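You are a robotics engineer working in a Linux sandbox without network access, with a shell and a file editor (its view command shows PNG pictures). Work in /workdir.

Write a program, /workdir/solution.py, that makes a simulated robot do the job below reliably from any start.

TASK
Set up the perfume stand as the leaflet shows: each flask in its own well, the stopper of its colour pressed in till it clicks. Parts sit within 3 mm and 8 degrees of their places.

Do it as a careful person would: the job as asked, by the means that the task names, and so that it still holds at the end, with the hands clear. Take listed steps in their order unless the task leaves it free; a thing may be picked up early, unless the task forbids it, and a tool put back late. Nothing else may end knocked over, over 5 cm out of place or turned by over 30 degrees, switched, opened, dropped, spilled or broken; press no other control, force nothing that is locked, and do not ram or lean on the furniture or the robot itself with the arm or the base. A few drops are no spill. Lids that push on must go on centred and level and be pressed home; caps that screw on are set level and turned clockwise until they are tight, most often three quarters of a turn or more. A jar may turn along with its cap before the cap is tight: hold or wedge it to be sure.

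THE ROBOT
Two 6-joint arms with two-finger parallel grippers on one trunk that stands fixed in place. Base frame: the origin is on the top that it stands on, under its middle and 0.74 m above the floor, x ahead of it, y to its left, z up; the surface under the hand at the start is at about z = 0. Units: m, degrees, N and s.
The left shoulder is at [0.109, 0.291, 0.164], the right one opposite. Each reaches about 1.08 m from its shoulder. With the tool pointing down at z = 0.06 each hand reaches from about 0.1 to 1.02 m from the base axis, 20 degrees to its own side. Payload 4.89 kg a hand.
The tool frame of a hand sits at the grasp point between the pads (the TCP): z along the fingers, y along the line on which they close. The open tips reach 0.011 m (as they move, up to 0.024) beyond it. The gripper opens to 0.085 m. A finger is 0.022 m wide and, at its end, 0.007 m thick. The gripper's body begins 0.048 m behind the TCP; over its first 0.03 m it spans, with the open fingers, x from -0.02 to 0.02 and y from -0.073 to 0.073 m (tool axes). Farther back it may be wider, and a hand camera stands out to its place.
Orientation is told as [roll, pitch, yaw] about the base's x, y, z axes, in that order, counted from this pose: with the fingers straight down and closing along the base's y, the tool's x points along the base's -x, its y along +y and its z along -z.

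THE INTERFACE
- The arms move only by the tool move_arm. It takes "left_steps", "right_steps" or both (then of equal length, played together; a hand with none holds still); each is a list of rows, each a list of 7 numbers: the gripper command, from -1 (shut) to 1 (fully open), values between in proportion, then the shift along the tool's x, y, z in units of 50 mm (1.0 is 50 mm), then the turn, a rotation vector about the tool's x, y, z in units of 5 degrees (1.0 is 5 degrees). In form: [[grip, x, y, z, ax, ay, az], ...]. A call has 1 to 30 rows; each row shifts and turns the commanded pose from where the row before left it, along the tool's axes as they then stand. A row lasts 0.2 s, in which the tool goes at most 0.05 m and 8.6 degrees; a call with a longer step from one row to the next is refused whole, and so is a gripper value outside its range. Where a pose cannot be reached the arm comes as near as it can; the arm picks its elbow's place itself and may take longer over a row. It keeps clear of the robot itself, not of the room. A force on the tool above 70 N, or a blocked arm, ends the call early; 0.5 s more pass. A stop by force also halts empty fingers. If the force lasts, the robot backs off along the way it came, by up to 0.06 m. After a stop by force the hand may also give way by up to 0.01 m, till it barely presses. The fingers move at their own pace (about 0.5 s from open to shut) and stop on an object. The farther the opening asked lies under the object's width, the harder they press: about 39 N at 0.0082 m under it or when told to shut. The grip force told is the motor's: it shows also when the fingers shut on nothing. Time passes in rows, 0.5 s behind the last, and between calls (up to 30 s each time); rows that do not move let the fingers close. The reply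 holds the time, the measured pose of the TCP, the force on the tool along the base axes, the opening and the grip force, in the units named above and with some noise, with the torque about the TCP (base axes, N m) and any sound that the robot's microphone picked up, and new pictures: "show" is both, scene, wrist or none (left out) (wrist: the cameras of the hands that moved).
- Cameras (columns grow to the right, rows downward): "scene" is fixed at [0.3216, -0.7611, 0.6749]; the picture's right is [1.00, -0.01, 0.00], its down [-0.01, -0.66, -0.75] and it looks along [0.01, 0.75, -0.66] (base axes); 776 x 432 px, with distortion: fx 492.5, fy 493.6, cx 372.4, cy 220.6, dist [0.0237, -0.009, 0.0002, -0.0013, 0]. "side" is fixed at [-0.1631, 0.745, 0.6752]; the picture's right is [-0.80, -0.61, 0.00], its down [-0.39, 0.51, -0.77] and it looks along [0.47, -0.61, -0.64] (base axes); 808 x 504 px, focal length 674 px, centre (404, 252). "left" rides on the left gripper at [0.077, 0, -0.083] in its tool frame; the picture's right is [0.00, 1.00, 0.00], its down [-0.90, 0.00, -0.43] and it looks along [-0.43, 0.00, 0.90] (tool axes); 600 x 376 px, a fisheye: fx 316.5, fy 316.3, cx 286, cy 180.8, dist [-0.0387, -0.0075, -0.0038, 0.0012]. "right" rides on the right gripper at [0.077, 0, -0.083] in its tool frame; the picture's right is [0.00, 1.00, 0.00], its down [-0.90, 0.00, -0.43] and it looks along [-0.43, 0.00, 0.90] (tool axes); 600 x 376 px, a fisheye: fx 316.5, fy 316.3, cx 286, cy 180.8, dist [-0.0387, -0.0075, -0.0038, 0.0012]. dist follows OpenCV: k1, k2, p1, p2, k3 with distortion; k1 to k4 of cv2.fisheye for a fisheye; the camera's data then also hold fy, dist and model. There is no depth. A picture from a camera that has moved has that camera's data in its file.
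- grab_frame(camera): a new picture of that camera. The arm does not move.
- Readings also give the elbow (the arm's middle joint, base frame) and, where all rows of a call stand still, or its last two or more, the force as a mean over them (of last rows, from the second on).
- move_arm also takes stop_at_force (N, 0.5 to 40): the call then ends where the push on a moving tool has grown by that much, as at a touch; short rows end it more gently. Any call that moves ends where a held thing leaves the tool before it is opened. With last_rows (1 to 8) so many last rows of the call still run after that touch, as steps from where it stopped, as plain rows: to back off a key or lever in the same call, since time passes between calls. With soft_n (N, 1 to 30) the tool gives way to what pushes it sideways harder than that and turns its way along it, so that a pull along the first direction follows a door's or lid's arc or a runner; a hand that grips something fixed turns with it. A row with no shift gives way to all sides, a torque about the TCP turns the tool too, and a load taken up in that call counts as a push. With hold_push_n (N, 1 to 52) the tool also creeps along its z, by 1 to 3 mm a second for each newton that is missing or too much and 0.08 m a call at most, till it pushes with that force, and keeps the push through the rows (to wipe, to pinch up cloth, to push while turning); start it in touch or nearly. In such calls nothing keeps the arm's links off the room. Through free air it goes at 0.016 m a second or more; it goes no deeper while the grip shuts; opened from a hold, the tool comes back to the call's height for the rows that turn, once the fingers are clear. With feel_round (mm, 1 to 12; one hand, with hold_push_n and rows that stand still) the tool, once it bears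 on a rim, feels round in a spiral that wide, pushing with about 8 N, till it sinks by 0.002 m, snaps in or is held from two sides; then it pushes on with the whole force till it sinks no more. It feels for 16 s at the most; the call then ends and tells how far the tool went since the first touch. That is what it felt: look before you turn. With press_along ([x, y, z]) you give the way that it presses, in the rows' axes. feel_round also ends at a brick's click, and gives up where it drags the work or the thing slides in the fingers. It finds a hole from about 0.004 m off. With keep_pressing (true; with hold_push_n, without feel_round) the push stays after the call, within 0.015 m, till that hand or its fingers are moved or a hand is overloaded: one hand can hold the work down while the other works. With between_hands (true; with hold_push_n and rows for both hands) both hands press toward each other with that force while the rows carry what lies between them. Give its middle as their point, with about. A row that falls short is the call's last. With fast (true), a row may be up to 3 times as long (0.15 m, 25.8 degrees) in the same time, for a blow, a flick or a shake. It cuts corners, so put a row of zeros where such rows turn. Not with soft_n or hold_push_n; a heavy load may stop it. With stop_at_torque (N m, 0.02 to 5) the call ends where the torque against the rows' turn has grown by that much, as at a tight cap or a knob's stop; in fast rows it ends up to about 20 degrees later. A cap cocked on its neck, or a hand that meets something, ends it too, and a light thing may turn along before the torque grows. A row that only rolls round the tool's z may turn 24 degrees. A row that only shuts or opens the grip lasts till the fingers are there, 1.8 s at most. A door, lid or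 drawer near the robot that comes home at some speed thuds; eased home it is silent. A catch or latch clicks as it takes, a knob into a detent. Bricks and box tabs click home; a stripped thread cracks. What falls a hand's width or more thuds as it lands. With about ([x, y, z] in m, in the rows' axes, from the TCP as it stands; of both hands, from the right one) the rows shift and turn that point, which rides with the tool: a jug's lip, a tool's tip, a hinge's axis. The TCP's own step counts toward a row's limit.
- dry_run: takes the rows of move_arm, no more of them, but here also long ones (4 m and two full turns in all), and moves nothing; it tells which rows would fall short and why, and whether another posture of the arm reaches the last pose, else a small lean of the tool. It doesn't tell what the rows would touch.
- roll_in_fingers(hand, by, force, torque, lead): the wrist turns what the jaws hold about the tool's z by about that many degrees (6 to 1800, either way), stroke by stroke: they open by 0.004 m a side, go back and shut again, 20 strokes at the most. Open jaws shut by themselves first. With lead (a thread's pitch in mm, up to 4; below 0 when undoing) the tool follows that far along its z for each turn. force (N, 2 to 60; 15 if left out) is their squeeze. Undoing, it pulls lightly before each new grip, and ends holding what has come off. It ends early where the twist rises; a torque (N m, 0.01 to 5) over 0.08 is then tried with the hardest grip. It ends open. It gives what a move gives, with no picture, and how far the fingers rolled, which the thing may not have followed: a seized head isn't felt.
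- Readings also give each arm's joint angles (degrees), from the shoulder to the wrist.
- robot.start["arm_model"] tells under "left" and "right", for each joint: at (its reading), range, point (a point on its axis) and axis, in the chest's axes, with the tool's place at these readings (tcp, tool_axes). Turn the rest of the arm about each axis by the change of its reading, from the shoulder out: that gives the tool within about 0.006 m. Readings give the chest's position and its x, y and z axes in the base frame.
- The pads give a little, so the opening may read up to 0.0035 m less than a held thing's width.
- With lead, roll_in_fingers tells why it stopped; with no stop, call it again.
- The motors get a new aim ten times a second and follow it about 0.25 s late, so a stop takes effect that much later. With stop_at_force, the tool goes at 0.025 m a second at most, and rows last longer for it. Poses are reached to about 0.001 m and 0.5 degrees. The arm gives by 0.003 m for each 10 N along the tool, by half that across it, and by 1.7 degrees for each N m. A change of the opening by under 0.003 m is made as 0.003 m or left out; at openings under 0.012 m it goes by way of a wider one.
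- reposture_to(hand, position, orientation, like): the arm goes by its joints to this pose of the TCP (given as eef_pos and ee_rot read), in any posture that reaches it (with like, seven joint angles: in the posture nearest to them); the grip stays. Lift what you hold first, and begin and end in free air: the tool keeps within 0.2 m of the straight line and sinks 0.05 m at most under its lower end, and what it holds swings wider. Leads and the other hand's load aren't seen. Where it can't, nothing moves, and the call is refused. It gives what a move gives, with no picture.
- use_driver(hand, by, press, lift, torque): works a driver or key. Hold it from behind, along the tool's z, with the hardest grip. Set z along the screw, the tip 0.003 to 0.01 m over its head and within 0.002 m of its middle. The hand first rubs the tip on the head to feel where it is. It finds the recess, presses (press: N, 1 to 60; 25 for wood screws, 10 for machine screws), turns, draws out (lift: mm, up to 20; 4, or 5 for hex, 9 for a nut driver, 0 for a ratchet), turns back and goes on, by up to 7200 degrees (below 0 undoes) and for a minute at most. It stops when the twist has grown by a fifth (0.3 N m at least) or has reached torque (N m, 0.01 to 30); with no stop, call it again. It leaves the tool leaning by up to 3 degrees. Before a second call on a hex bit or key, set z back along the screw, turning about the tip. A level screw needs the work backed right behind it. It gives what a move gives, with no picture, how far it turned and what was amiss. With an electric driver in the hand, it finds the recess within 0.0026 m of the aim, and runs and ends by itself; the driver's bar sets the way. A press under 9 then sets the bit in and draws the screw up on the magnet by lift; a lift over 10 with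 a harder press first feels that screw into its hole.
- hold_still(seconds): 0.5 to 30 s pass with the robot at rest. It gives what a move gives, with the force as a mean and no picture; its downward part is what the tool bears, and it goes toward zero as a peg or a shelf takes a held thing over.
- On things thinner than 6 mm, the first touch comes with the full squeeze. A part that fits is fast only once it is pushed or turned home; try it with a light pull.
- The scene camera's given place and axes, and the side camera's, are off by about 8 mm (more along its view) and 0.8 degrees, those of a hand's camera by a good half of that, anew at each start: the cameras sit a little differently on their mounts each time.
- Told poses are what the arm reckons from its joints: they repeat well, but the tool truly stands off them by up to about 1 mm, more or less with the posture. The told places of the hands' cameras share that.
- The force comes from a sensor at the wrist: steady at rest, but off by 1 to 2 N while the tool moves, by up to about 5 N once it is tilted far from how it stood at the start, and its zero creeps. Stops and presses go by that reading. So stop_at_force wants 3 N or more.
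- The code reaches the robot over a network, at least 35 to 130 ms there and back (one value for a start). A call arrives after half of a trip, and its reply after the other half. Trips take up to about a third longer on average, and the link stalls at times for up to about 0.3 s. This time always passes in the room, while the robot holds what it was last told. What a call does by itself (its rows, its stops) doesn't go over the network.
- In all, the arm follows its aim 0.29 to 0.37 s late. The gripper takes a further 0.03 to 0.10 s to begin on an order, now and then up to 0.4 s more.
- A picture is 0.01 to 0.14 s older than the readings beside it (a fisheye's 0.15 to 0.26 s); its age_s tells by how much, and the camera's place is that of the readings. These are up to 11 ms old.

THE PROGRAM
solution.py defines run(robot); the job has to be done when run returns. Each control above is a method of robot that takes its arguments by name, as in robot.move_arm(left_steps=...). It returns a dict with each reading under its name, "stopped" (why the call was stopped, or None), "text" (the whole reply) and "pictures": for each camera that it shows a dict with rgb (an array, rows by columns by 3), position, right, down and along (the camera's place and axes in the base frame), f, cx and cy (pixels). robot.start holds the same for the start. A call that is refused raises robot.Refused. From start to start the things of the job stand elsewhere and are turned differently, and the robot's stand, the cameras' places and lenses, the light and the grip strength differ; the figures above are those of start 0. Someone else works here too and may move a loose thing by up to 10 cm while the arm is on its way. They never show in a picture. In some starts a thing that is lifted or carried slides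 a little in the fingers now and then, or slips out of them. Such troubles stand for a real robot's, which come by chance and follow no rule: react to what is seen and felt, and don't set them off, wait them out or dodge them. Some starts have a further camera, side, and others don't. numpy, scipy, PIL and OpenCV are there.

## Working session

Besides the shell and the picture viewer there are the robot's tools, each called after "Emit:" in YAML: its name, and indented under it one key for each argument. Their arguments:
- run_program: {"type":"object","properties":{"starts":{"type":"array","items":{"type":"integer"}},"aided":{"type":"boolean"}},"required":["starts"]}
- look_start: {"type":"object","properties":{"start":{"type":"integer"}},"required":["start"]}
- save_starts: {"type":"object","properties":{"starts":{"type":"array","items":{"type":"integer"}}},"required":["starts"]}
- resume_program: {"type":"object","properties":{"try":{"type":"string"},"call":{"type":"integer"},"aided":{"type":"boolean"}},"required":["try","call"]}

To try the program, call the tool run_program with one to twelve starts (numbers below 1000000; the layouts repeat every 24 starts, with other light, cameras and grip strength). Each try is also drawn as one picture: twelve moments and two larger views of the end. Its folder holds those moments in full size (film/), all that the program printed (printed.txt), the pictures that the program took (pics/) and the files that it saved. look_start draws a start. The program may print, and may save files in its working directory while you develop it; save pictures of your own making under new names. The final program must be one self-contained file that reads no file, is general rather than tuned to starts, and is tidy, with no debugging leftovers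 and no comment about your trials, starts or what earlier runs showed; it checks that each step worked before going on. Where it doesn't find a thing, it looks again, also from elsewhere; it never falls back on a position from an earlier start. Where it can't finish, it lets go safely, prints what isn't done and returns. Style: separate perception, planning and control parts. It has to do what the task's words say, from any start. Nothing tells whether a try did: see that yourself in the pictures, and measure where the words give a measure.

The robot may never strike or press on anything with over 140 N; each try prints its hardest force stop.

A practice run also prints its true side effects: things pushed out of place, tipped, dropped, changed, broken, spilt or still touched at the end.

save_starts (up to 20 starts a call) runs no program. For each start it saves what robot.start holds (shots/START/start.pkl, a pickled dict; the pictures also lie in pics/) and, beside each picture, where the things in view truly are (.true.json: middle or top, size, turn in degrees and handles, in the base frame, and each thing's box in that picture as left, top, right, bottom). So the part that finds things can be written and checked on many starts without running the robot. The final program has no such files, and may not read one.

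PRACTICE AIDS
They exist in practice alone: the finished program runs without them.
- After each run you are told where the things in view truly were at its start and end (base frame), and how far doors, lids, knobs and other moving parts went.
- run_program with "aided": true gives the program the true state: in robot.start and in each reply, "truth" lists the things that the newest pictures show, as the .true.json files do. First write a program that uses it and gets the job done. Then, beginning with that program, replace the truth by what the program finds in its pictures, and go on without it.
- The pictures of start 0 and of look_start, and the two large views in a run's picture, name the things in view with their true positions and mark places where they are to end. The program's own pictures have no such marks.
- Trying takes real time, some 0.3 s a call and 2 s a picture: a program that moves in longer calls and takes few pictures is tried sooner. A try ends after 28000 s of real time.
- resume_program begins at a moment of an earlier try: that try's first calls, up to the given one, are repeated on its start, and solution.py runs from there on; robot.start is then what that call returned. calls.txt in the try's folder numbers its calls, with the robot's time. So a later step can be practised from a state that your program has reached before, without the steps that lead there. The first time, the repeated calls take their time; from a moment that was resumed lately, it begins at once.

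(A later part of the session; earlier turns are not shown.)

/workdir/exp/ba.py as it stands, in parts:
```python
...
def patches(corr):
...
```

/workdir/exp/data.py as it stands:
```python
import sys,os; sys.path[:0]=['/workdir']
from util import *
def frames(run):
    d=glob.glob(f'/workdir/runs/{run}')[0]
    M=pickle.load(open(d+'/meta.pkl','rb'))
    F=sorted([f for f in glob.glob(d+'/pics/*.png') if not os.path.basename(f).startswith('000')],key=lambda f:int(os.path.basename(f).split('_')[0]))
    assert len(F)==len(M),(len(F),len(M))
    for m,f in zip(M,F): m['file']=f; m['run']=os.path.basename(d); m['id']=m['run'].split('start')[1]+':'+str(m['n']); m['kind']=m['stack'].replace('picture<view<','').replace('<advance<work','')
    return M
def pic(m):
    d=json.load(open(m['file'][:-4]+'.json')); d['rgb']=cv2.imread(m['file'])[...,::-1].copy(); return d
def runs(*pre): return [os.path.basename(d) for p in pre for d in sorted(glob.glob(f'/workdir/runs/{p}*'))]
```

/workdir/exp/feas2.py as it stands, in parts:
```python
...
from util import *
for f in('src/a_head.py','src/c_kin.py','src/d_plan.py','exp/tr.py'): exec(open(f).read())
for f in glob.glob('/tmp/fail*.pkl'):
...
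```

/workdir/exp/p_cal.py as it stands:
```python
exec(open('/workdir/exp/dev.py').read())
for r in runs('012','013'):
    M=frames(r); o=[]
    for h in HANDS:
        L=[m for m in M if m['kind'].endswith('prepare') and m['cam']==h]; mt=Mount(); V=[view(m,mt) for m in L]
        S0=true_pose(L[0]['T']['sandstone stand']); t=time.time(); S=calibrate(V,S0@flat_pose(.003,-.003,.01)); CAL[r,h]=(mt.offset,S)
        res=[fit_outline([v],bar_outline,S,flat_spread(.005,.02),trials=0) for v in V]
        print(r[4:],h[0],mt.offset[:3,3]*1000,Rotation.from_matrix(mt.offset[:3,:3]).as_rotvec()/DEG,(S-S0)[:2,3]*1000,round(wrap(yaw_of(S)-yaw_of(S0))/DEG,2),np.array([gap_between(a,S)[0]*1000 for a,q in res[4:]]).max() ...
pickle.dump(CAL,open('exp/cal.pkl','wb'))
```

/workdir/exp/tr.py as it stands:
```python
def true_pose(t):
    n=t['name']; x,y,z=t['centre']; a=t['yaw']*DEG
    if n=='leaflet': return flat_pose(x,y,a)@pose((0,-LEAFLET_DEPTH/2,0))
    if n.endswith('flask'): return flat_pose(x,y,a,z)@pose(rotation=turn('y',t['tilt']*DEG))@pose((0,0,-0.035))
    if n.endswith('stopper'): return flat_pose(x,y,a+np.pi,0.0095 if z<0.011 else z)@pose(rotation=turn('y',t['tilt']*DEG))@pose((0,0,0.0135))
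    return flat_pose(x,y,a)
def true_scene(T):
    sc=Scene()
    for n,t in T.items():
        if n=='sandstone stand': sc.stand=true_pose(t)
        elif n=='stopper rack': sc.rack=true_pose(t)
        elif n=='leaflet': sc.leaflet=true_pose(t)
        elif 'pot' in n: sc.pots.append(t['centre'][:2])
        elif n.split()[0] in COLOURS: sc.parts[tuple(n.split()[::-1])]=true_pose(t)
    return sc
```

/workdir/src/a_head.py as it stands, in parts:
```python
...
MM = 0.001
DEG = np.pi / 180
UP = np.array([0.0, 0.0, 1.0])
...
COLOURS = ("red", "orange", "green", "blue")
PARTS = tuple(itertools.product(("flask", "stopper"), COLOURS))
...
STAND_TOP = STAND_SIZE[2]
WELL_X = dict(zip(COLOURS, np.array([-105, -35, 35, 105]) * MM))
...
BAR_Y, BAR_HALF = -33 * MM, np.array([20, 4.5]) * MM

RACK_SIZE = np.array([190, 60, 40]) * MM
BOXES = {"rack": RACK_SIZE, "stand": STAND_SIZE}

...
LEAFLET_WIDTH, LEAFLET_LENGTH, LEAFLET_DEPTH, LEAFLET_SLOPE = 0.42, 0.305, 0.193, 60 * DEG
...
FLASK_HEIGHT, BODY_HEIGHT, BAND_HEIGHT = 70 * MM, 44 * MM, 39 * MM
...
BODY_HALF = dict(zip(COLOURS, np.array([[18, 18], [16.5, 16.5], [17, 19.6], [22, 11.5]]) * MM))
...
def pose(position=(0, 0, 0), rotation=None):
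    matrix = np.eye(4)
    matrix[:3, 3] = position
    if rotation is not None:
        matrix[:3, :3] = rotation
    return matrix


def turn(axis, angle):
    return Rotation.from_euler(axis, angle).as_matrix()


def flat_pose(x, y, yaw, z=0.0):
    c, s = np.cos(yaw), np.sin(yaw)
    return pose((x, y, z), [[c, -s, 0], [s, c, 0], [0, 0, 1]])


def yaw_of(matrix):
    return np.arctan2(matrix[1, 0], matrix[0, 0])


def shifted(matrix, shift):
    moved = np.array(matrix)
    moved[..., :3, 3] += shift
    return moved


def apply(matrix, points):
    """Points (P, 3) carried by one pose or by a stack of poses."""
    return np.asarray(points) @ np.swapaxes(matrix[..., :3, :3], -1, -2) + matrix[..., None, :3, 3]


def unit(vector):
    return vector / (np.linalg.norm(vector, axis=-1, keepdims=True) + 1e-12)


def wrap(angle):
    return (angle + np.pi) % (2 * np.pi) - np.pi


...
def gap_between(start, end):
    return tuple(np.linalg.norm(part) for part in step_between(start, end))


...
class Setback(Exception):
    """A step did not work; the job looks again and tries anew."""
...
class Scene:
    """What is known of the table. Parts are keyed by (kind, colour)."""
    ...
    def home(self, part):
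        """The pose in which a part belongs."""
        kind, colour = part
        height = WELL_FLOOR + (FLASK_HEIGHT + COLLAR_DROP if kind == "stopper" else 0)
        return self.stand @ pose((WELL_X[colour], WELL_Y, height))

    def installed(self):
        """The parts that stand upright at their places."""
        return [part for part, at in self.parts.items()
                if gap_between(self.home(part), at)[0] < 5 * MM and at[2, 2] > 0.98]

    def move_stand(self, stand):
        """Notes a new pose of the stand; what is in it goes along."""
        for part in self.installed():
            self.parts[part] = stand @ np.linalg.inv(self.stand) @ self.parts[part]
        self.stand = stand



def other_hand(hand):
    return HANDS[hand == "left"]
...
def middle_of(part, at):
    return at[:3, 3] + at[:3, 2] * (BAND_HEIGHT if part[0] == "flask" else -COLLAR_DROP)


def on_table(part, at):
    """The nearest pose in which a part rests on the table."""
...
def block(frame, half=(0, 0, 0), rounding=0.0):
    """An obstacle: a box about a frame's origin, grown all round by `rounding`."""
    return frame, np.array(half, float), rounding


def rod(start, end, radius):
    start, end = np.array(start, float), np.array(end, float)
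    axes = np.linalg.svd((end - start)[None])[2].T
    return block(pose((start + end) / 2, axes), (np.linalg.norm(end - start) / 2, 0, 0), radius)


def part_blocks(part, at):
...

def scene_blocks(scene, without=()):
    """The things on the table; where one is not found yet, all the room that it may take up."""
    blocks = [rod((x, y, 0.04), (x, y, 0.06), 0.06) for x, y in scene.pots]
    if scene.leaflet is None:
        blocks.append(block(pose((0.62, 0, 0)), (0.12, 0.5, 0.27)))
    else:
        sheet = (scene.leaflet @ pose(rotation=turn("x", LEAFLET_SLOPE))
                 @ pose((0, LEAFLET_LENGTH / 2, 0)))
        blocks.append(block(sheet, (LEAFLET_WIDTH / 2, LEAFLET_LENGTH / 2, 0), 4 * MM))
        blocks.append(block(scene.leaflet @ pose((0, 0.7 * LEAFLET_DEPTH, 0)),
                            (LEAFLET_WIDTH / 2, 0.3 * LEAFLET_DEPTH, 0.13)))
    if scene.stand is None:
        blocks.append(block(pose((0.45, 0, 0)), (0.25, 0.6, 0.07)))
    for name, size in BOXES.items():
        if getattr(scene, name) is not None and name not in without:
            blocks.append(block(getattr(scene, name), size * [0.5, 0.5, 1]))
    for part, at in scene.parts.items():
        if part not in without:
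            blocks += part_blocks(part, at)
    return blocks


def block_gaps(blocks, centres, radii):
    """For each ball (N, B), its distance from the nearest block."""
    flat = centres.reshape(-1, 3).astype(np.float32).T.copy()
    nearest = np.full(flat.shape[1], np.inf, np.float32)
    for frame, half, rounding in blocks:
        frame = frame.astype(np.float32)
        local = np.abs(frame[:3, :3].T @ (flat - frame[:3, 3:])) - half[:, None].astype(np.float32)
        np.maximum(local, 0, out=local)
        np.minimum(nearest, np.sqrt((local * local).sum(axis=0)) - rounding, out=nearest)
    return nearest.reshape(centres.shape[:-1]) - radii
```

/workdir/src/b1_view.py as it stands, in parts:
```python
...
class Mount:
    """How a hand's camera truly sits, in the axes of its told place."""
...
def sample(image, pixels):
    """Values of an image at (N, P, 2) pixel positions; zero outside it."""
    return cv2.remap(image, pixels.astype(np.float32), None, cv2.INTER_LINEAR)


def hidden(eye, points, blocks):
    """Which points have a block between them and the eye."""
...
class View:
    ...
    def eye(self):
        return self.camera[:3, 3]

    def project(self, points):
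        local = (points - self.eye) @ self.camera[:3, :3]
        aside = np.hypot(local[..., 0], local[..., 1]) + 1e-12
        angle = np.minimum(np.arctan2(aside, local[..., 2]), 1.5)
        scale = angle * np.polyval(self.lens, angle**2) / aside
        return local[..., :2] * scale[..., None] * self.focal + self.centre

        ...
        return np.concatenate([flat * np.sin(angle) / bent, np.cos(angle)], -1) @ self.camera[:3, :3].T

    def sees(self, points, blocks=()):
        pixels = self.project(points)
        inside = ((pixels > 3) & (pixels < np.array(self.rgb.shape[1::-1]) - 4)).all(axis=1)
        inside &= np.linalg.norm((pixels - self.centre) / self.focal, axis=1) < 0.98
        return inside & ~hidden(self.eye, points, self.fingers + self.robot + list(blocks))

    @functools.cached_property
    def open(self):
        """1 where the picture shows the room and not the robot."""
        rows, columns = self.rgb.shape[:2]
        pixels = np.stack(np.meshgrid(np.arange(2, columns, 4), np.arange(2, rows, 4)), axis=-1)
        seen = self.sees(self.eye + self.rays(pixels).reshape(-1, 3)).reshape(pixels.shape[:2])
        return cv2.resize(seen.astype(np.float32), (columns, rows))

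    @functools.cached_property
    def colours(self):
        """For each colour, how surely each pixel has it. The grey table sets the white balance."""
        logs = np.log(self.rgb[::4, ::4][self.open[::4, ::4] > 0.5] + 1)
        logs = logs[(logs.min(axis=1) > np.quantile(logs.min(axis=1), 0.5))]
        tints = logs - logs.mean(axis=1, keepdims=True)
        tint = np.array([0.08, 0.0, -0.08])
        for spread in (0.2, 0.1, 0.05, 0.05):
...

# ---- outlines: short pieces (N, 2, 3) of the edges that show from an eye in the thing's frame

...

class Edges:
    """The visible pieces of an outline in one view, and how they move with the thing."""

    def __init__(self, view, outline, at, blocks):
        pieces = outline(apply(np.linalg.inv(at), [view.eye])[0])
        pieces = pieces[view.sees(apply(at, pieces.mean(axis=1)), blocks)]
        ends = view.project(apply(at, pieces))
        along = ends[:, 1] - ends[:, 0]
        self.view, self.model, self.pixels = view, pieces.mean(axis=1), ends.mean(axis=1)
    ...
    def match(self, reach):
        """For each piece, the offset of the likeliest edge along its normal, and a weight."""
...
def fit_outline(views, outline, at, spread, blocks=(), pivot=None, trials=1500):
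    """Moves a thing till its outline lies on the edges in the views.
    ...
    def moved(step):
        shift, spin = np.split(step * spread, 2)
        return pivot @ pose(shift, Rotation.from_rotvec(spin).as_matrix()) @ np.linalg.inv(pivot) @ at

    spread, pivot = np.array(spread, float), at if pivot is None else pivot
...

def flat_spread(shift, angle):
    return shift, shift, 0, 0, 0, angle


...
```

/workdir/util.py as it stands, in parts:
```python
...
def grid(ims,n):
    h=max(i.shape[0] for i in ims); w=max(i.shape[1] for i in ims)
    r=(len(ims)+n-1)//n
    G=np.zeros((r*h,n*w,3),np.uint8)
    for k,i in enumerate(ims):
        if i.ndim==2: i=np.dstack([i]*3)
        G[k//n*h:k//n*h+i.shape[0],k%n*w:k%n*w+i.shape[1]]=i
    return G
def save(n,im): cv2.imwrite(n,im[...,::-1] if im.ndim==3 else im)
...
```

View /workdir/v/a.png

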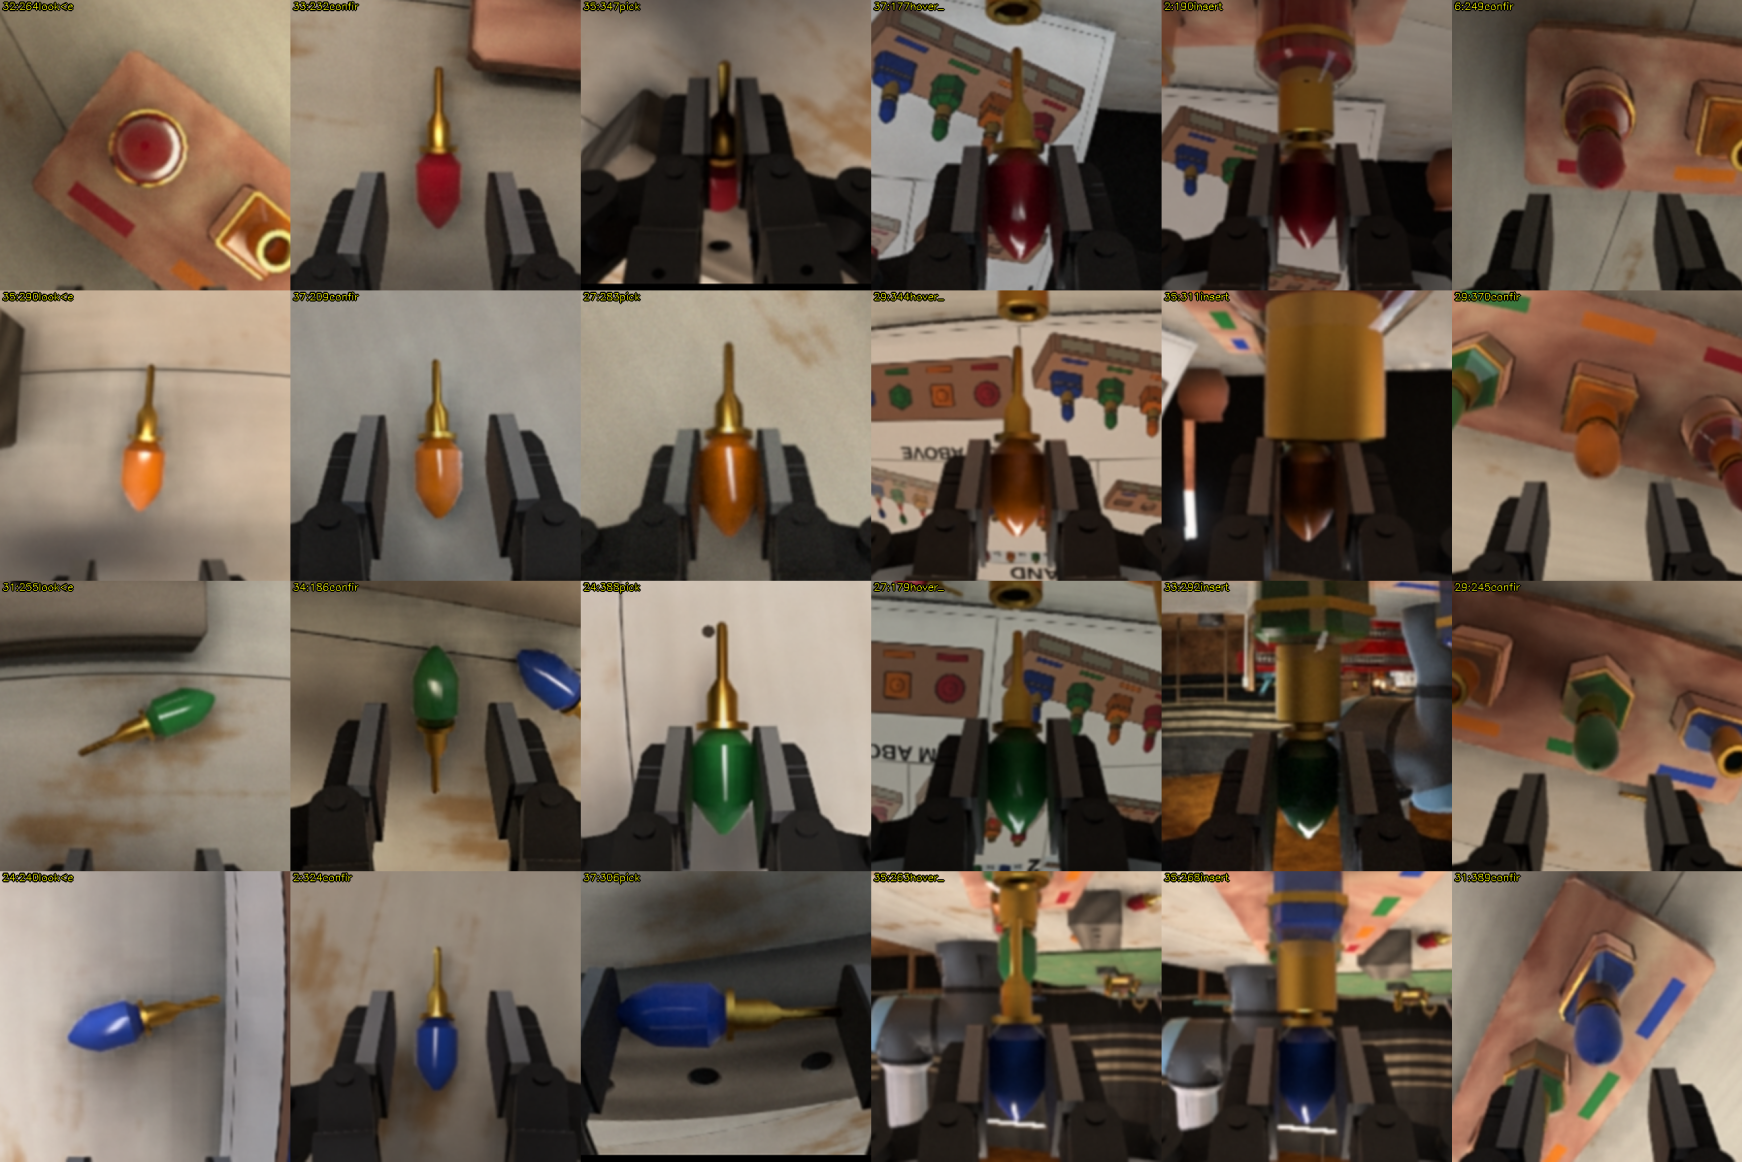

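```bash
cd /workdir; export OMP_NUM_THREADS=1; python - <<'E'
s=open('src/b1_view.py').read()
a=s.index('# ---- outlines:'); b=s.index('class Edges'); c=s.index('def flat_spread')
s=s[:a]+'''# ---- finding a thing by its colours

@dataclass
class Patch:
    """Points in a thing's frame that show a colour, and points around them that do not."""
    colour: str
    inside: np.ndarray
    outside: np.ndarray
    weight: float = 1.0


def nudged(at, pivot, steps):
    """A pose moved by each of some steps (N, 6): shifts along and turns about the pivot's axes."""
    moves = np.tile(np.eye(4), (len(steps), 1, 1))
    moves[:, :3, 3], moves[:, :3, :3] = steps[:, :3], Rotation.from_rotvec(steps[:, 3:]).as_matrix()
    return pivot @ moves @ np.linalg.inv(pivot) @ at


def flat_spread(shift, angle):
    return shift, shift, 0, 0, 0, angle


class ColourSearch:
    """Scores poses of a thing by its patches. What lies off the table or in line with `blocks` is left out."""

    def __init__(self, views, patches, blocks=()):
        self.patches, self.maps = patches, []
        for view in views:
            mask = view.table_mask(blocks)
            self.maps.append((view, {patch.colour: np.dstack([view.colours[patch.colour] * mask, mask])
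                                     for patch in patches}))

    def share(self, colour, points):
        """How much of each set of points (N, P, 3) has a colour where it is in sight."""
        coloured, seen = sum(sample(maps[colour], view.project(points)).mean(axis=1)
                             for view, maps in self.maps).T
        return coloured / (seen + 0.2 * np.sqrt(len(self.maps)))

    def score(self, poses):
        contrasts = [self.share(patch.colour, apply(poses, patch.inside))
                     - self.share(patch.colour, apply(poses, patch.outside)) for patch in self.patches]
        weights = [patch.weight for patch in self.patches]
        return np.exp(np.average(np.log(np.maximum(contrasts, 0) + 0.05), 0, weights)) - 0.05

    def seeds(self, colour, levels, count):
        """Points at the given heights on which blobs of a colour agree best among the views."""
        points = [np.zeros((1, 3))]
        for view, maps in self.maps:
            *_, stats, middles = cv2.connectedComponentsWithStats(np.uint8(maps[colour][..., 0] > 0.5))
            rays = view.rays(middles[1:][stats[1:, cv2.CC_STAT_AREA] > 6])
            points += [view.eye + rays * (level - view.eye[2]) / rays[:, 2:] for level in levels]
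        points = np.vstack(points)[:30000]
        votes, chosen = self.share(colour, points[:, None] + 2.5 * MM * directions(6)), []
        while len(chosen) < count and votes.max() > 0.05:
            chosen.append(points[votes.argmax()])
            votes[np.linalg.norm(points - chosen[-1], axis=1) < 15 * MM] = 0
        return chosen

    def refine(self, at, spread, middle=(0, 0, 0)):
        """The best pose within about `spread` (base axes, about a point of the thing), and its score."""
        rng = np.random.default_rng(0)
        for scale in (1.0, 0.6, 0.35, 0.2):
            pivot, steps = pose(apply(at, [middle])[0]), scale * rng.uniform(-1, 1, (200, 6)) * spread
            best = np.argsort(-self.score(nudged(at, pivot, steps)))[:4]
            at = nudged(at, pivot, steps[best].mean(axis=0, keepdims=True))[0]
        return at, self.score(at[None])[0]


# ---- measuring a thing by its outline: short pieces (N, 2, 3) of the edges that an eye in its frame sees

'''+s[b:c]
s=s.replace('''        shift, spin = np.split(step * spread, 2)
        return pivot @ pose(shift, Rotation.from_rotvec(spin).as_matrix()) @ np.linalg.inv(pivot) @ at
''','''        return nudged(at, pivot, step[None] * spread)[0]
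''')
s=s.replace('''    @functools.cached_property
    def open(self):
        """1 where the picture shows the room and not the robot."""
        rows, columns = self.rgb.shape[:2]
        pixels = np.stack(np.meshgrid(np.arange(2, columns, 4), np.arange(2, rows, 4)), axis=-1)
        seen = self.sees(self.eye + self.rays(pixels).reshape(-1, 3)).reshape(pixels.shape[:2])
        return cv2.resize(seen.astype(np.float32), (columns, rows))
''','''    def mask(self, test):
        """An image of the rays that pass a test."""
        rows, columns = self.rgb.shape[:2]
        pixels = np.stack(np.meshgrid(np.arange(2, columns, 4), np.arange(2, rows, 4)), axis=-1)
        passed = test(self.rays(pixels).reshape(-1, 3)).reshape(pixels.shape[:2])
        return cv2.resize(passed.astype(np.float32), (columns, rows))

    @functools.cached_property
    def open(self):
        """1 where the picture shows the room and not the robot."""
        return self.mask(lambda rays: self.sees(self.eye + rays))

    def table_mask(self, blocks):
        """1 where the sight is free down to the table."""
        def test(rays):
            ends = self.eye + rays * self.eye[2] / np.maximum(-rays[:, 2:], 0.01)
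            return (np.abs(ends[:, :2]) < TABLE_REACH).all(axis=1) & ~hidden(self.eye, ends, blocks)

        return self.mask(test) * self.open
''')
open('src/b1_view.py','w').write(s)
s=open('src/a_head.py').read()
s=s.replace('''RACK_SIZE = np.array([190, 60, 40]) * MM
''','''TABLE_REACH = (0.8, 0.72)
RACK_SIZE, RACK_HOLE_X = np.array([190, 60, 40]) * MM, np.array([-63, -21, 21, 63]) * MM
''')
s=s.replace('''def wrap(angle):''','''def directions(count):
    """Unit vectors spread evenly over all directions."""
    z, angle = 1 - (2 * np.arange(count) + 1) / count, np.pi * (3 - np.sqrt(5)) * np.arange(count)
    return np.stack([np.sqrt(1 - z * z) * np.cos(angle), np.sqrt(1 - z * z) * np.sin(angle), z], axis=1)


def wrap(angle):''')
s=s.replace("self.stand = stand\n\n\n\n","self.stand = stand\n\n\n")
open('src/a_head.py','w').write(s)
E
cat > src/b2_looks.py <<'E'
# ---- how the things look

# Profiles from foot to top in mm: height, radius, share of the flask's own section, drawn as an edge.
FLASK_PROFILE = ((0, 0, 0, 0), (0, 0, 1, 1), (36, 0, 1, 0), (36, 0.5, 1, 1), (39, 0.5, 1, 1), (39, 0, 1, 0),
                 (44, 0, 1, 0), (50, 9.2, 0, 1), (70, 9.2, 0, 1), (70, 6.5, 0, 1), (70, 0, 0, 0))
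STOPPER_PROFILE = ((-46.5, 0, 0, 0), (-46.5, 1.6, 0, 0), (-28.5, 1.6, 0, 0), (-24, 4.6, 0, 0),
                   (-14.5, 4.6, 0, 0), (-14.5, 7.5, 0, 0), (-12.5, 7.5, 0, 1), (-12.5, 5, 0, 1),
                   (-7.5, 9.4, 0, 0), (7.5, 9.4, 0, 0), (14.5, 6.2, 0, 0), (19.5, 1.5, 0, 0), (19.5, 0, 0, 0))
# A flask's section as faces: bearing in degrees and distance in mm; each has its like opposite.
FLASK_FACES = {"red": [(bearing, 18) for bearing in range(0, 180, 5)],
               "orange": [(0, 16.5), (45, 21.9), (90, 16.5), (135, 21.9)],
               "green": [(0, 17), (60, 17), (120, 17)],
               "blue": [(0, 22), (45, 20.9), (90, 11.5), (135, 20.9)]}
# The flasks in the leaflet's two lower drawings, in mm on the sheet.
LEAFLET_PRINT = (("green", 125, 71), ("blue", -39, 63), ("blue", 169, 71), ("green", -79, 70),
                 ("red", 36, 71), ("red", -160, 88))


def rectangle_edges(middle, half, spacing):
    corners = np.array(middle) + np.array([(1, 1, 0), (-1, 1, 0), (-1, -1, 0), (1, -1, 0)]) * (*half[:2], 0)
    pieces = []
    for start, end in zip(corners, np.roll(corners, -1, axis=0)):
        points = np.linspace(start, end, 2 + int(np.linalg.norm(end - start) / spacing))
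        pieces.append(np.stack([points[:-1], points[1:]], axis=1))
    return np.concatenate(pieces)


def bar_outline(_eye):
    return np.concatenate([rectangle_edges((x, BAR_Y, STAND_TOP), BAR_HALF, 1.5 * MM)
                           for x in WELL_X.values()])


class PartOutline:
    """A part as a stack of rings; gives its silhouette and drawn edges for an eye."""

    def __init__(self, part):
        profile = np.array(FLASK_PROFILE if part[0] == "flask" else STOPPER_PROFILE, float)
        rings = [profile[:1]]
        for low, high in zip(profile, profile[1:]):
            rings.append(np.linspace(low, high, 2 + int((high[0] - low[0]) / 1.5))[1:])
            rings[-1][:-1, 3] = 0
        heights, radii, shares, drawn = np.vstack(rings).T[..., None]
        angles = np.linspace(0, 2 * np.pi, 73 if part[0] == "flask" else 33)
        bearings, distances = np.array(FLASK_FACES[part[1]]).T[..., None]
        section = 1 / np.max(np.abs(np.cos(angles - bearings * DEG)) / distances, axis=0)
        self.radii, self.heights = (radii + shares * section) * MM, heights[:, 0] * MM
        self.drawn = drawn[1:-1] > 0
        self.mesh = mesh = np.dstack([self.radii * np.cos(angles), self.radii * np.sin(angles),
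                                      heights * MM + 0 * angles])
        self.normals = np.cross(mesh[:-1, 1:] - mesh[1:, :-1], mesh[1:, 1:] - mesh[:-1, :-1])

    def __call__(self, eye):
        mesh = self.mesh
        facing = ((eye - mesh[1:, 1:]) * self.normals).sum(axis=-1) > 0
        lengthwise = facing != np.roll(facing, 1, axis=1)
        around = (facing[:-1] != facing[1:]) | (facing[1:] & self.drawn)
        pieces = np.vstack([np.stack([mesh[:-1, :-1], mesh[1:, :-1]], axis=2)[lengthwise],
                            np.stack([mesh[1:-1, :-1], mesh[1:-1, 1:]], axis=2)[around]])
        middles = pieces.mean(axis=1, keepdims=True)
        sight = middles + np.geomspace(MM, 60 * MM, 16)[:, None] * unit(eye - middles)
        return pieces[~self.holds(sight).any(axis=1)]

    def holds(self, points):
        x, y, z = np.moveaxis(points, -1, 0)
        rings = np.interp(z, self.heights, np.arange(len(self.heights)))
        angles = np.arctan2(y, x) / (2 * np.pi) % 1 * (self.radii.shape[1] - 1)
        return np.hypot(x, y) < ndimage.map_coordinates(self.radii, [rings, angles], order=1) - 0.2 * MM


def flat_patch(colour, middle, half, frame=np.eye(4)):
    half = np.array(half)
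    inside, outside = (rectangle_edges(middle, size, 0.6 * size.max()).mean(axis=1)
                       for size in (half - half.min() / 2, half + half.min()))
    return Patch(colour, apply(frame, inside), apply(frame, outside))


def solid_patch(colour, height, half, around, weight=1.0):
    """An ellipsoid on the thing's axis, within a ball that is free of the colour; sizes in mm."""
    return Patch(colour, (UP * height + directions(30) * half) * MM,
                 (UP * height + directions(20) * around) * MM, weight)


def part_patches(part):
    kind, colour = part
    if kind == "stopper":
        return [solid_patch(colour, 2, (8, 8, 14), 28, 2.0), solid_patch("gold", -20, (3.5, 3.5, 7), 25),
                solid_patch("gold", -36, (0.7, 0.7, 9), 12, 0.3)]
    return [solid_patch(colour, 26, (*(BODY_HALF[colour] / MM - 2), 19), 55, 2.0),
            solid_patch("gold", 61, (8, 8, 9), 30)]


OUTLINES = {part: PartOutline(part) for part in PARTS}
PATCHES = {
    "stand": [flat_patch(colour, (WELL_X[colour], BAR_Y, STAND_TOP), BAR_HALF) for colour in COLOURS[::-1]],
    "rack": [flat_patch("dark", (x, 0, RACK_SIZE[2]), (4.5 * MM, 4.5 * MM)) for x in RACK_HOLE_X],
    "leaflet": [flat_patch(colour, (x * MM, y * MM, 0), (12 * MM, 10 * MM), pose(rotation=turn("x", LEAFLET_SLOPE)))
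                for colour, x, y in LEAFLET_PRINT],
    "pot": [solid_patch("clay", 45, 40, 110)],
    **{part: part_patches(part) for part in PARTS}}


E
cat > src/b3_things.py <<'E'
# ---- finding and following the things

def best_of(fits):
    """The one with the highest score among (pose, score) pairs."""
    return max(fits, key=lambda fit: fit[1], default=(None, 0.0))


def find_fixture(views, name, blocks=()):
    """The pose on the table, and the score, of the stand, the rack or the leaflet."""
    search = ColourSearch(views, PATCHES[name], blocks)
    poses = [np.eye(4)]
    for patch in search.patches[:2]:
        middle = patch.inside.mean(axis=0)
        for seed in search.seeds(patch.colour, middle[2:], 5 + 20 // len(views)):
            poses += [flat_pose(*seed[:2], yaw * DEG, seed[2]) @ pose(-middle) for yaw in range(0, 360, 2)]
    return search.refine(poses[search.score(np.array(poses)).argmax()], flat_spread(6 * MM, 3 * DEG))


def calibrate(views, stand):
    """Finds how one hand's camera sits from its views of the stand's bars; gives the stand's pose."""
    def sighting(view, at, reach):
        edges = Edges(view, bar_outline, at, ())
        offsets, weights = edges.match(reach)
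        return edges, edges.pixels + offsets[:, None] * edges.normals, np.sqrt(weights)

    def misfit(values):
        views[0].mount.offset = pose(values[:3], Rotation.from_rotvec(values[3:6]).as_matrix())
        at = stand @ flat_pose(*values[6:])
        errors = [weights * ((edges.view.project(apply(at, edges.model)) - seen) * edges.normals).sum(1)
                  for edges, seen, weights in sightings]
        return np.concatenate(errors + [values[:3] / 0.01, values[3:6] / 0.01])

    sightings, values = [], np.zeros(9)
    for view in views:
        at, _ = find_fixture([view], "stand")
        at, score = ColourSearch([view], PATCHES["stand"]).refine(at, (0.006, 0.006, 0.012, 0, 0, 0.01))
        at, quality = fit_outline([view], bar_outline, at, [0.01] * 3 + [0.03] * 3, trials=0)
        if score > 0.3 and quality > 0.3:
            sightings.append(sighting(view, at, 1.0))
    if len(sightings) < 3:
        raise Setback("the stand's bars are not seen well")
    for reach in (2.0, 1.0, 1.0):
        values = optimize.least_squares(misfit, values, x_scale=0.001, loss="soft_l1", f_scale=0.5).x
        misfit(values)
        sightings = [sighting(edges.view, stand @ flat_pose(*values[6:]), reach) for edges, *_ in sightings]
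    return stand @ flat_pose(*values[6:])


E
python exp/p_cal.py
cat > exp/p_fix.py <<'E'
exec(open('/workdir/exp/dev.py').read())
for r in runs('012','013'):
    M=frames(r); L=[m for m in M if m['kind'].endswith('prepare')]; T=true_scene(L[-1]['T']); o=r[9:]; t=time.time()
    for V in ([view(m,Mount()) for m in L[:8]],[view(m) for m in L]):
        for n in ('stand','leaflet','rack'):
            at,s=find_fixture(V,n); t0=getattr(T,n); o+=f' | {n[0]} {s:.2f} {gap_between(at,t0)[0]*1000:4.1f} {wrap(2*(yaw_of(at)-yaw_of(t0)))/2/DEG:4.1f}'
    print(o,round(time.time()-t,1))
E
python exp/p_fix.py
```

```text
start2 l [ 0.93 -1.31  1.71] [-0.05  0.71  0.09] [ 0.04 -0.15] 0.16 0.23 1.3
start2 r [ -1.45  -2.51 -10.17] [-0.35  0.17  0.  ] [-0.07 -0.47] 0.1 0.29 1.3
start6 l [ 1.62  1.48 -1.45] [0.22 0.39 0.48] [0.64 0.01] -0.37 0.25 1.2
start6 r [-3.88  0.13 -4.78] [-0.05  0.24 -0.02] [ 0.6  -0.64] -0.42 0.63 1.3
start24 l [-1.2  -1.95  4.32] [-0.36  0.66  0.14] [ 0.13 -0.33] 0.34 0.16 1.1
start24 r [  3.36  -0.28 -11.22] [-0.43 -0.05  0.12] [-0.16 -0.11] 0.38 0.14 1.2
start25 l [ 1.55  4.79 -0.85] [-0.54  0.17  0.1 ] [0.05 0.25] -0.07 0.29 1.3
start25 r [ 0.84 -2.39 -0.02] [ 0.02  0.05 -0.17] [-0.43  0.24] -0.04 0.45 1.3
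start27 l [ 1.02  1.68 -5.24] [-0.39  0.37  0.55] [ 0.1  -0.33] -0.22 0.25 1.3
start27 r [ 0.87 -2.4  -1.82] [ 0.01  0.61 -0.04] [-0.33  0.35] -0.02 0.33 1.3
start28 l [4.49 0.37 5.06] [-0.92 -0.55 -0.32] [-1.   0.2] 0.39 0.62 1.3
start28 r [ 3.21 -2.59  0.15] [-0.4  -0.45 -0.27] [-0.45 -0.52] 0.2 0.19 1.2
start29 l [ 0.98  3.12 -9.04] [-0.4   0.16 -0.15] [-0.75  0.19] -0.04 0.3 1.2
start29 r [-0.69  0.26 -3.58] [0.42 0.2  0.36] [-0.4   0.25] -0.01 0.26 1.3
start31 l [0.97 0.72 0.3 ] [-0.49  0.2   0.42] [-0.15  0.06] -0.21 0.27 1.2
start31 r [ 0.45 -0.56 -7.66] [-0.47 -0.33  0.18] [ 0.   -0.15] -0.22 0.15 1.2
start32 l [ 2.72  0.86 12.65] [-0.08 -0.13 -0.29] [ 0.69 -0.45] 0.19 0.28 1.2
start32 r [ 3.16  0.56 -4.91] [ 0.32  0.26 -0.17] [0.59 0.26] 0.08 0.25 1.2
start33 l [1.66 2.42 4.  ] [-0.43 -0.01 -0.01] [-0.3  -0.13] -0.2 0.37 1.2
start33 r [-1.9  -0.38  8.33] [ 0.14 -0.31 -0.15] [ 0.38 -0.12] -0.26 0.39 1.2
start34 l [5.51 1.49 1.74] [0.57 0.62 0.14] [-0.18 -0.18] -0.36 0.27 1.2
start34 r [-3.41 -3.75 -0.56] [-0.13  0.28  0.09] [ 0.05 -0.19] -0.32 0.19 1.3
start35 l [-3.05 -1.78 -5.39] [-0.71  0.38  0.01] [-0.18  0.67] 0.51 0.29 1.3
start35 r [-2.62 -6.84 -2.01] [-0.33  0.29  0.26] [-0.23  0.69] 0.48 0.19 1.3
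start36 l [ 3.54  5.99 -5.86] [-0.19  0.12 -0.06] [ 0.87 -0.62] 0.15 0.21 1.2
start36 r [-2.66 -0.94  1.88] [0.08 0.15 0.19] [ 0.63 -0.82] 0.24 0.3 1.3
start37 l [-1.87 -1.01  5.92] [-0.26  0.36  0.5 ] [-0.61 -0.9 ] -0.27 0.13 1.3
start37 r [0.4  0.84 0.32] [-0.11 -0.42  0.46] [-1.01 -0.63] -0.18 0.27 1.2
2 | s 0.60  7.1  0.0 | l 0.67  6.8  0.1 | r 0.21 681.6  0.5 | s 0.93  0.3  0.3 | l 0.79  0.7  0.4 | r 0.69  0.5 -0.0 3.9
6 | s 0.69  5.1 -0.2 | l 0.70  2.5  0.6 | r 0.34 872.3 71.8 | s 0.91  0.8 -0.3 | l 0.74  1.4  0.7 | r 0.67  0.7 -0.1 3.8
24 | s 0.45  8.0  0.2 | l 0.67  6.6  0.3 | r 0.23 490.4 -13.1 | s 0.88  0.2  0.5 | l 0.77  0.9  0.4 | r 0.66  0.4 -0.1 3.7
25 | s 0.34  9.6  0.3 | l 0.44  6.8 -0.5 | r 0.24 499.3  7.6 | s 0.94  0.6  0.0 | l 0.78  0.4  0.1 | r 0.68  0.7 -0.1 3.8
27 | s 0.45  5.7  0.8 | l 0.61  5.7 -0.3 | r 0.44  5.6 -0.2 | s 0.92  0.3 -0.0 | l 0.73  0.9 -0.1 | r 0.55  0.6 -0.0 3.8
28 | s 0.25  2.4  0.8 | l 0.44  7.1 -0.1 | r 0.26 581.8 -11.5 | s 0.91  0.9  0.4 | l 0.78  1.4  0.5 | r 0.62  0.9  0.4 3.7
29 | s 0.36  1.2  1.2 | l 0.53  2.6 -1.0 | r 0.24 486.1  1.3 | s 0.93  0.6  0.1 | l 0.76  1.0 -0.4 | r 0.70  1.2 -0.0 3.7
31 | s 0.69  4.4  0.1 | l 0.74  4.6 -0.0 | r 0.51  2.7  0.3 | s 0.91  0.2 -0.1 | l 0.73  1.8 -0.0 | r 0.71  1.0 -0.3 3.7
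32 | s 0.32  9.8  0.3 | l 0.52  6.6  0.0 | r 0.45 956.2 -73.6 | s 0.90  0.6  0.2 | l 0.71  1.3  0.2 | r 0.68  0.6 -0.0 3.8
33 | s 0.35  7.5 -0.2 | l 0.44  6.1  0.4 | r 0.38  2.3  0.4 | s 0.93  0.2 -0.2 | l 0.76  0.8  0.7 | r 0.60  1.2  0.2 3.7
34 | s 0.40  6.5  0.1 | l 0.45  0.9  0.1 | r 0.29 767.7 10.6 | s 0.93  0.6 -0.2 | l 0.79  1.2  0.0 | r 0.71  0.7  0.3 3.7
35 | s 0.44  0.6 -0.1 | l 0.62  1.2 -0.6 | r 0.26 882.7 -85.6 | s 0.93  0.6  0.6 | l 0.79  1.9  0.3 | r 0.65  1.2 -0.0 3.7
36 | s 0.58  2.4  0.2 | l 0.46  6.1 -0.6 | r 0.45  1.1  0.1 | s 0.88  0.8  0.2 | l 0.73  0.9 -0.3 | r 0.71  0.8  0.1 3.8
37 | s 0.57  3.0  0.3 | l 0.46  3.0  0.2 | r 0.24 535.2 16.2 | s 0.92  1.4 -0.1 | l 0.78  0.9  0.1 | r 0.65  1.2  0.1 3.7
```

```bash
cd /workdir; export OMP_NUM_THREADS=1; cat >> src/b3_things.py <<'E'
def clutter(scene):
    """The leaflet and the pots, whose colours could be taken for a part's."""
    return thing_blocks(replace(scene, stand=None, rack=None, parts={}))


def find_pots(views, scene):
    search, pots = ColourSearch(views, PATCHES["pot"], thing_blocks(scene)), []
    for seed in search.seeds("clay", [0.045], 12):
        at, score = search.refine(pose(seed * [1, 1, 0]), flat_spread(0.04, 0))
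        if score > 0.25 and all(np.linalg.norm(at[:2, 3] - pot) > 0.06 for pot in pots):
            pots.append(at[:2, 3])
    return pots


def read_landmarks(views):
    """A scene with the stand and the leaflet, which can be made out before the cameras are calibrated."""
    fits = {name: find_fixture(views, name) for name in ("stand", "leaflet")}
    return Scene(**{name: at for name, (at, score) in fits.items() if score > 0.14})


def read_scene(views):
    scene = read_landmarks(views)
    update_boxes(views, scene)
    scene.pots = find_pots(views, scene)
    for part in PARTS[::-1]:
        update_part(views, scene, part)
    return scene


def update_boxes(views, scene):
    """Notes where the stand and the rack now are, as far as the views show them."""
    stand, score = find_fixture(views, "stand", clutter(scene))
    if score > 0.35:
        scene.move_stand(fit_outline(views, bar_outline, stand, flat_spread(3 * MM, DEG), trials=0)[0])
    rack, score = find_fixture(views, "rack", thing_blocks(scene, ["rack"]))
    if score > 0.42:
        scene.rack = rack


def update_part(views, scene, part):
    """Looks for a part anywhere and in any pose, in views from several sides."""
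    kind, colour = part
    twin = ("stopper" if kind == "flask" else "flask", colour)
    alike = [block(scene.stand @ pose((WELL_X[colour], BAR_Y, STAND_TOP)), (*BAR_HALF, 0), MM)]
    if twin in scene.parts and twin not in scene.installed():
        alike += part_blocks(twin, scene.parts[twin])
    search = ColourSearch(views, PATCHES[part], clutter(scene) + alike)
    middle, fits = search.patches[0].inside.mean(axis=0), []
    turns = Rotation.random(400, 0).as_matrix()
    for seed in search.seeds(colour, np.arange(0.01, 0.12, 0.01), 4):
        poses = np.array([pose(seed, rotation) @ pose(-middle) for rotation in turns])
        at, score = search.refine(poses[search.score(poses).argmax()], [8 * MM] * 3 + [20 * DEG] * 3, middle)
        fits += [(at, 0.85 * score), search.refine(scene.settled(part, at), flat_spread(8 * MM, 15 * DEG), middle)]
    at, score = best_of(fits)
    update_part.debug = [round(s, 2) for _, s in fits]
    if score > 0.1:
        scene.parts[part] = at


E
python - <<'E'
s=open('src/a_head.py').read()
s=s.replace('''    def move_stand(self, stand):''','''    def settled(self, part, at):
        """The nearest pose in which a part rests: at its place, or on the stand, the rack or the table."""
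        if gap_between(self.home(part), at)[0] < 12 * MM and at[2, 2] > 0.9:
            return self.home(part) @ flat_pose(0, 0, yaw_of(at) - yaw_of(self.stand))
        rest = on_table(part, at)
        rest[:2, 3] += (middle_of(part, at) - middle_of(part, rest))[:2]
        for name, size in BOXES.items():
            box = getattr(self, name)
            if box is not None and (np.abs(apply(np.linalg.inv(box), [middle_of(part, at)])) < size / 2)[0, :2].all():
                return shifted(rest, UP * size[2])
        return rest

    def rests(self, part, at):
        distance, angle = gap_between(self.settled(part, at), at)
        return distance < 5 * MM and angle < 5 * DEG

    def move_stand(self, stand):''')
a=s.index('def scene_blocks'); b=s.index('def block_gaps')
s=s[:a]+'''def thing_blocks(scene, without=()):
    """The things that are found on the table."""
    blocks = [rod((x, y, 0.04), (x, y, 0.06), 0.06) for x, y in scene.pots]
    if scene.leaflet is not None:
        sheet = scene.leaflet @ pose(rotation=turn("x", LEAFLET_SLOPE)) @ pose((0, LEAFLET_LENGTH / 2, 0))
        blocks.append(block(sheet, (LEAFLET_WIDTH / 2, LEAFLET_LENGTH / 2, 0), 4 * MM))
        blocks.append(block(scene.leaflet @ pose((0, 0.7 * LEAFLET_DEPTH, 0)),
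                            (LEAFLET_WIDTH / 2, 0.3 * LEAFLET_DEPTH, 0.13)))
    for name, size in BOXES.items():
        if getattr(scene, name) is not None and name not in without:
            blocks.append(block(getattr(scene, name), size * [0.5, 0.5, 1]))
    for part, at in scene.parts.items():
        if part not in without:
            blocks += part_blocks(part, at)
    return blocks


def scene_blocks(scene, without=()):
    """What the arms keep off: the things, and all the room that those not found yet may take up."""
    blocks = thing_blocks(scene, without)
    if scene.leaflet is None:
        blocks.append(block(pose((0.62, 0, 0)), (0.12, 0.5, 0.27)))
    if not scene.parts:
        blocks.append(block(pose((0.45, 0, 0)), (0.25, 0.6, FLASK_HEIGHT)))
    return blocks


'''+s[b:]
open('src/a_head.py','w').write(s)
E
cat > exp/p_scene.py <<'E'
exec(open('/workdir/exp/dev.py').read())
for r in runs('012','013'):
    M=frames(r); L=[m for m in M if m['kind'].endswith('prepare')]; T=true_scene(L[-1]['T']); t=time.time()
    V=[view(m) for m in L]; sc=read_landmarks(V); update_boxes(V,sc); sc.pots=find_pots(V,sc)
    print(r,[round(gap_between(getattr(sc,n),getattr(T,n))[0]*1000,1) for n in ('stand','rack','leaflet')],'pots',np.round(sc.pots,2).tolist(),T.pots)
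    o=''
    for p in PARTS[::-1]:
        update_part(V,sc,p); a=sc.parts.get(p); d=update_part.debug
        o+=f" | {p[0][0]}{p[1][0]} {max(d[::2]):.2f} {max(d[1::2]):.2f} "+('None' if a is None else f"{gap_between(a,T.parts[p])[0]*1000:.1f} {np.degrees(np.arccos(min(1,a[:3,2]@T.parts[p][:3,2]))):.0f}")
    print(o,round(time.time()-t,1))
E
python exp/p_scene.py
```

```text
012_start2 [np.float64(0.3), np.float64(0.5), np.float64(0.7)] pots [[0.64, -0.56], [0.66, 0.49]] [[0.66, 0.49], [0.64, -0.55]]
 | sb 0.46 0.51 2.4 4 | sg 0.43 0.47 1.3 2 | so 0.41 0.43 0.1 0 | sr 0.40 0.43 0.7 0 | fb 0.30 0.34 1.2 0 | fg 0.36 0.42 2.2 0 | fo 0.25 0.22 985.3 44 | fr 0.24 0.31 2.4 0 14.8
012_start6 [np.float64(0.6), np.float64(0.7), np.float64(1.4)] pots [[0.66, 0.59], [0.64, -0.46]] [[0.64, -0.45], [0.66, 0.59]]
 | sb 0.51 0.60 1.5 0 | sg 0.48 0.56 1.2 1 | so 0.49 0.31 534.5 108 | sr 0.44 0.51 1.8 0 | fb 0.32 0.36 0.3 0 | fg 0.23 0.23 955.4 145 | fo 0.38 0.40 3.1 0 | fr 0.18 0.20 608.3 0 14.6
013_start24 [np.float64(0.2), np.float64(0.4), np.float64(0.9)] pots [[0.61, 0.59], [0.59, -0.46]] [[0.61, 0.59], [0.59, -0.45]]
 | sb 0.42 0.48 1.8 1 | sg 0.40 0.44 1.1 1 | so 0.47 0.53 0.3 0 | sr 0.42 0.45 1.9 2 | fb 0.27 0.34 1.9 0 | fg 0.21 0.24 1100.5 90 | fo 0.34 0.39 1.5 0 | fr 0.25 0.29 3.4 0 14.2
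013_start25 [np.float64(0.3), np.float64(0.7), np.float64(0.4)] pots [[0.66, 0.49], [0.64, -0.56], [0.11, 0.61]] [[0.66, 0.49], [0.64, -0.55]]
 | sb 0.49 0.57 0.2 0 | sg 0.49 0.54 2.4 2 | so 0.44 0.51 1.6 1 | sr 0.37 0.37 2.2 9 | fb 0.25 0.28 1.7 0 | fg 0.30 0.31 827.1 90 | fo 0.46 0.51 2.4 0 | fr 0.26 0.29 3.1 0 14.7
013_start27 [np.float64(0.2), np.float64(0.6), np.float64(0.9)] pots [[0.66, 0.59], [0.64, -0.46]] [[0.64, -0.45], [0.66, 0.59]]
 | sb 0.42 0.47 22.7 95 | sg 0.47 0.54 2.4 1 | so 0.50 0.16 508.4 88 | sr 0.39 0.45 1.7 2 | fb 0.26 0.30 2.3 0 | fg 0.21 0.22 957.8 90 | fo 0.35 0.36 1.7 0 | fr 0.27 0.32 1.6 0 14.4
013_start28 [np.float64(0.8), np.float64(0.9), np.float64(1.4)] pots [[0.66, 0.59], [0.64, -0.46]] [[0.64, -0.45]]
 | sb 0.26 0.29 2.5 5 | sg 0.51 0.56 1.0 1 | so 0.47 0.50 0.9 1 | sr 0.40 0.45 2.2 2 | fb 0.23 0.26 1.3 0 | fg 0.23 0.20 1129.9 148 | fo 0.39 0.44 2.8 0 | fr 0.20 0.21 704.7 90 14.5
013_start29 [np.float64(0.6), np.float64(1.2), np.float64(1.0)] pots [[0.65, -0.52], [0.66, 0.54]] [[0.66, 0.54], [0.64, -0.5]]
 | sb 0.53 0.62 1.0 1 | sg 0.50 0.59 1.5 1 | so 0.54 0.59 1.5 2 | sr 0.34 0.34 0.9 49 | fb 0.23 0.29 2.8 0 | fg 0.43 0.48 4.7 0 | fo 0.50 0.53 3.2 0 | fr 0.26 0.33 0.9 0 14.6
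013_start31 [np.float64(0.1), np.float64(1.0), np.float64(1.8)] pots [[0.66, 0.59], [0.64, -0.47]] [[0.66, 0.59], [0.64, -0.45]]
 | sb 0.32 0.37 2.4 1 | sg 0.43 0.49 1.6 0 | so 0.54 0.16 580.7 74 | sr 0.39 0.39 376.2 105 | fb 0.31 0.36 3.8 0 | fg 0.35 0.44 1.3 0 | fo 0.41 0.43 0.6 0 | fr 0.20 0.22 5.6 0 15.4
013_start32 [np.float64(0.7), np.float64(0.6), np.float64(1.3)] pots [[0.65, -0.46], [0.66, 0.59]] [[0.64, -0.45], [0.66, 0.59]]
 | sb 0.33 0.39 1.6 0 | sg 0.13 0.15 310.0 36 | so 0.47 0.16 335.5 82 | sr 0.34 0.36 1.7 0 | fb 0.30 0.36 1.4 0 | fg 0.25 0.25 1102.8 90 | fo 0.33 0.35 2.7 0 | fr 0.18 0.20 695.0 0 15.4
013_start33 [np.float64(0.1), np.float64(1.2), np.float64(0.8)] pots [[0.66, 0.39], [0.64, -0.65]] [[0.66, 0.39], [0.64, -0.65]]
 | sb 0.47 0.57 0.5 1 | sg 0.50 0.60 1.0 0 | so 0.57 0.51 315.5 72 | sr 0.49 0.57 1.9 1 | fb 0.25 0.26 2.2 0 | fg 0.36 0.43 0.3 0 | fo 0.44 0.45 4.9 0 | fr 0.23 0.26 0.7 0 15.6
013_start34 [np.float64(0.2), np.float64(0.7), np.float64(1.2)] pots [[0.64, -0.52], [0.66, 0.54]] [[0.64, -0.5], [0.66, 0.54]]
 | sb 0.40 0.47 20.6 90 | sg 0.44 0.52 2.0 0 | so 0.51 0.33 666.4 115 | sr 0.46 0.54 0.9 0 | fb 0.27 0.33 1.2 0 | fg 0.29 0.27 1013.5 165 | fo 0.43 0.50 1.6 0 | fr 0.22 0.26 2.6 0 16.0
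013_start35 [np.float64(0.7), np.float64(1.2), np.float64(1.9)] pots [[0.66, 0.59], [0.64, -0.46]] [[0.66, 0.59], [0.64, -0.45]]
 | sb 0.48 0.56 1.5 2 | sg 0.48 0.56 0.3 0 | so 0.56 0.26 782.8 88 | sr 0.33 0.40 1.0 0 | fb 0.16 0.14 70.8 146 | fg 0.25 0.25 1001.9 90 | fo 0.25 0.26 5.0 0 | fr 0.28 0.30 3.9 0 16.0
013_start36 [np.float64(1.0), np.float64(0.8), np.float64(0.9)] pots [[0.64, -0.56], [0.66, 0.49]] [[0.64, -0.55], [0.66, 0.49]]
 | sb 0.34 0.44 2.7 1 | sg 0.44 0.52 0.3 0 | so 0.51 0.24 720.5 82 | sr 0.40 0.47 0.8 1 | fb 0.20 0.20 61.4 125 | fg 0.29 0.35 1.3 0 | fo 0.39 0.41 3.8 0 | fr 0.23 0.29 1.8 0 15.9
013_start37 [np.float64(1.0), np.float64(1.2), np.float64(0.9)] pots [[0.66, 0.44], [0.64, -0.61]] [[0.64, -0.6], [0.66, 0.44]]
 | sb 0.39 0.43 4.4 4 | sg 0.41 0.40 631.5 96 | so 0.49 0.48 94.7 90 | sr 0.34 0.38 0.3 0 | fb 0.28 0.33 2.3 0 | fg 0.30 0.36 2.2 0 | fo 0.28 0.33 3.2 0 | fr 0.17 0.20 3.2 0 15.7
```

```bash
cd /workdir; export OMP_NUM_THREADS=1; cat > /tmp/a.py <<'E'
exec(open('/workdir/exp/dev.py').read())
ims=[]
for r in ('013_start25','013_start28','013_start32','013_start27'):
    L=[m for m in frames(r) if m['kind'].endswith('prepare')]; V=[view(m) for m in L[:8]]
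    Y,X=np.meshgrid(np.arange(.9,-.9,-.002),np.arange(.9,-.2,-.002)); P=np.stack([X,Y,0*X],-1); S=0;W=1e-9
    for v in V:
        px=v.project(P); w=sample(v.open,px)*unit(v.eye-P)[...,2]**12; S=S+sample(v.rgb,px)*w[...,None]; W=W+w
    im=(S/W[...,None]).astype(np.uint8)
    for y in np.arange(-.8,.81,.1): 
      for x in np.arange(-.1,.81,.1): cv2.circle(im,(int(round((.9-y)*500)),int(round((.9-x)*500))),1+(abs(x)<.01 or abs(y)<.01),(0,255,255),-1)
    ims.append(lab(im,r))
save('v/a.png',grid(ims,2))
E
python /tmp/a.py
```

```text
(no output)
```

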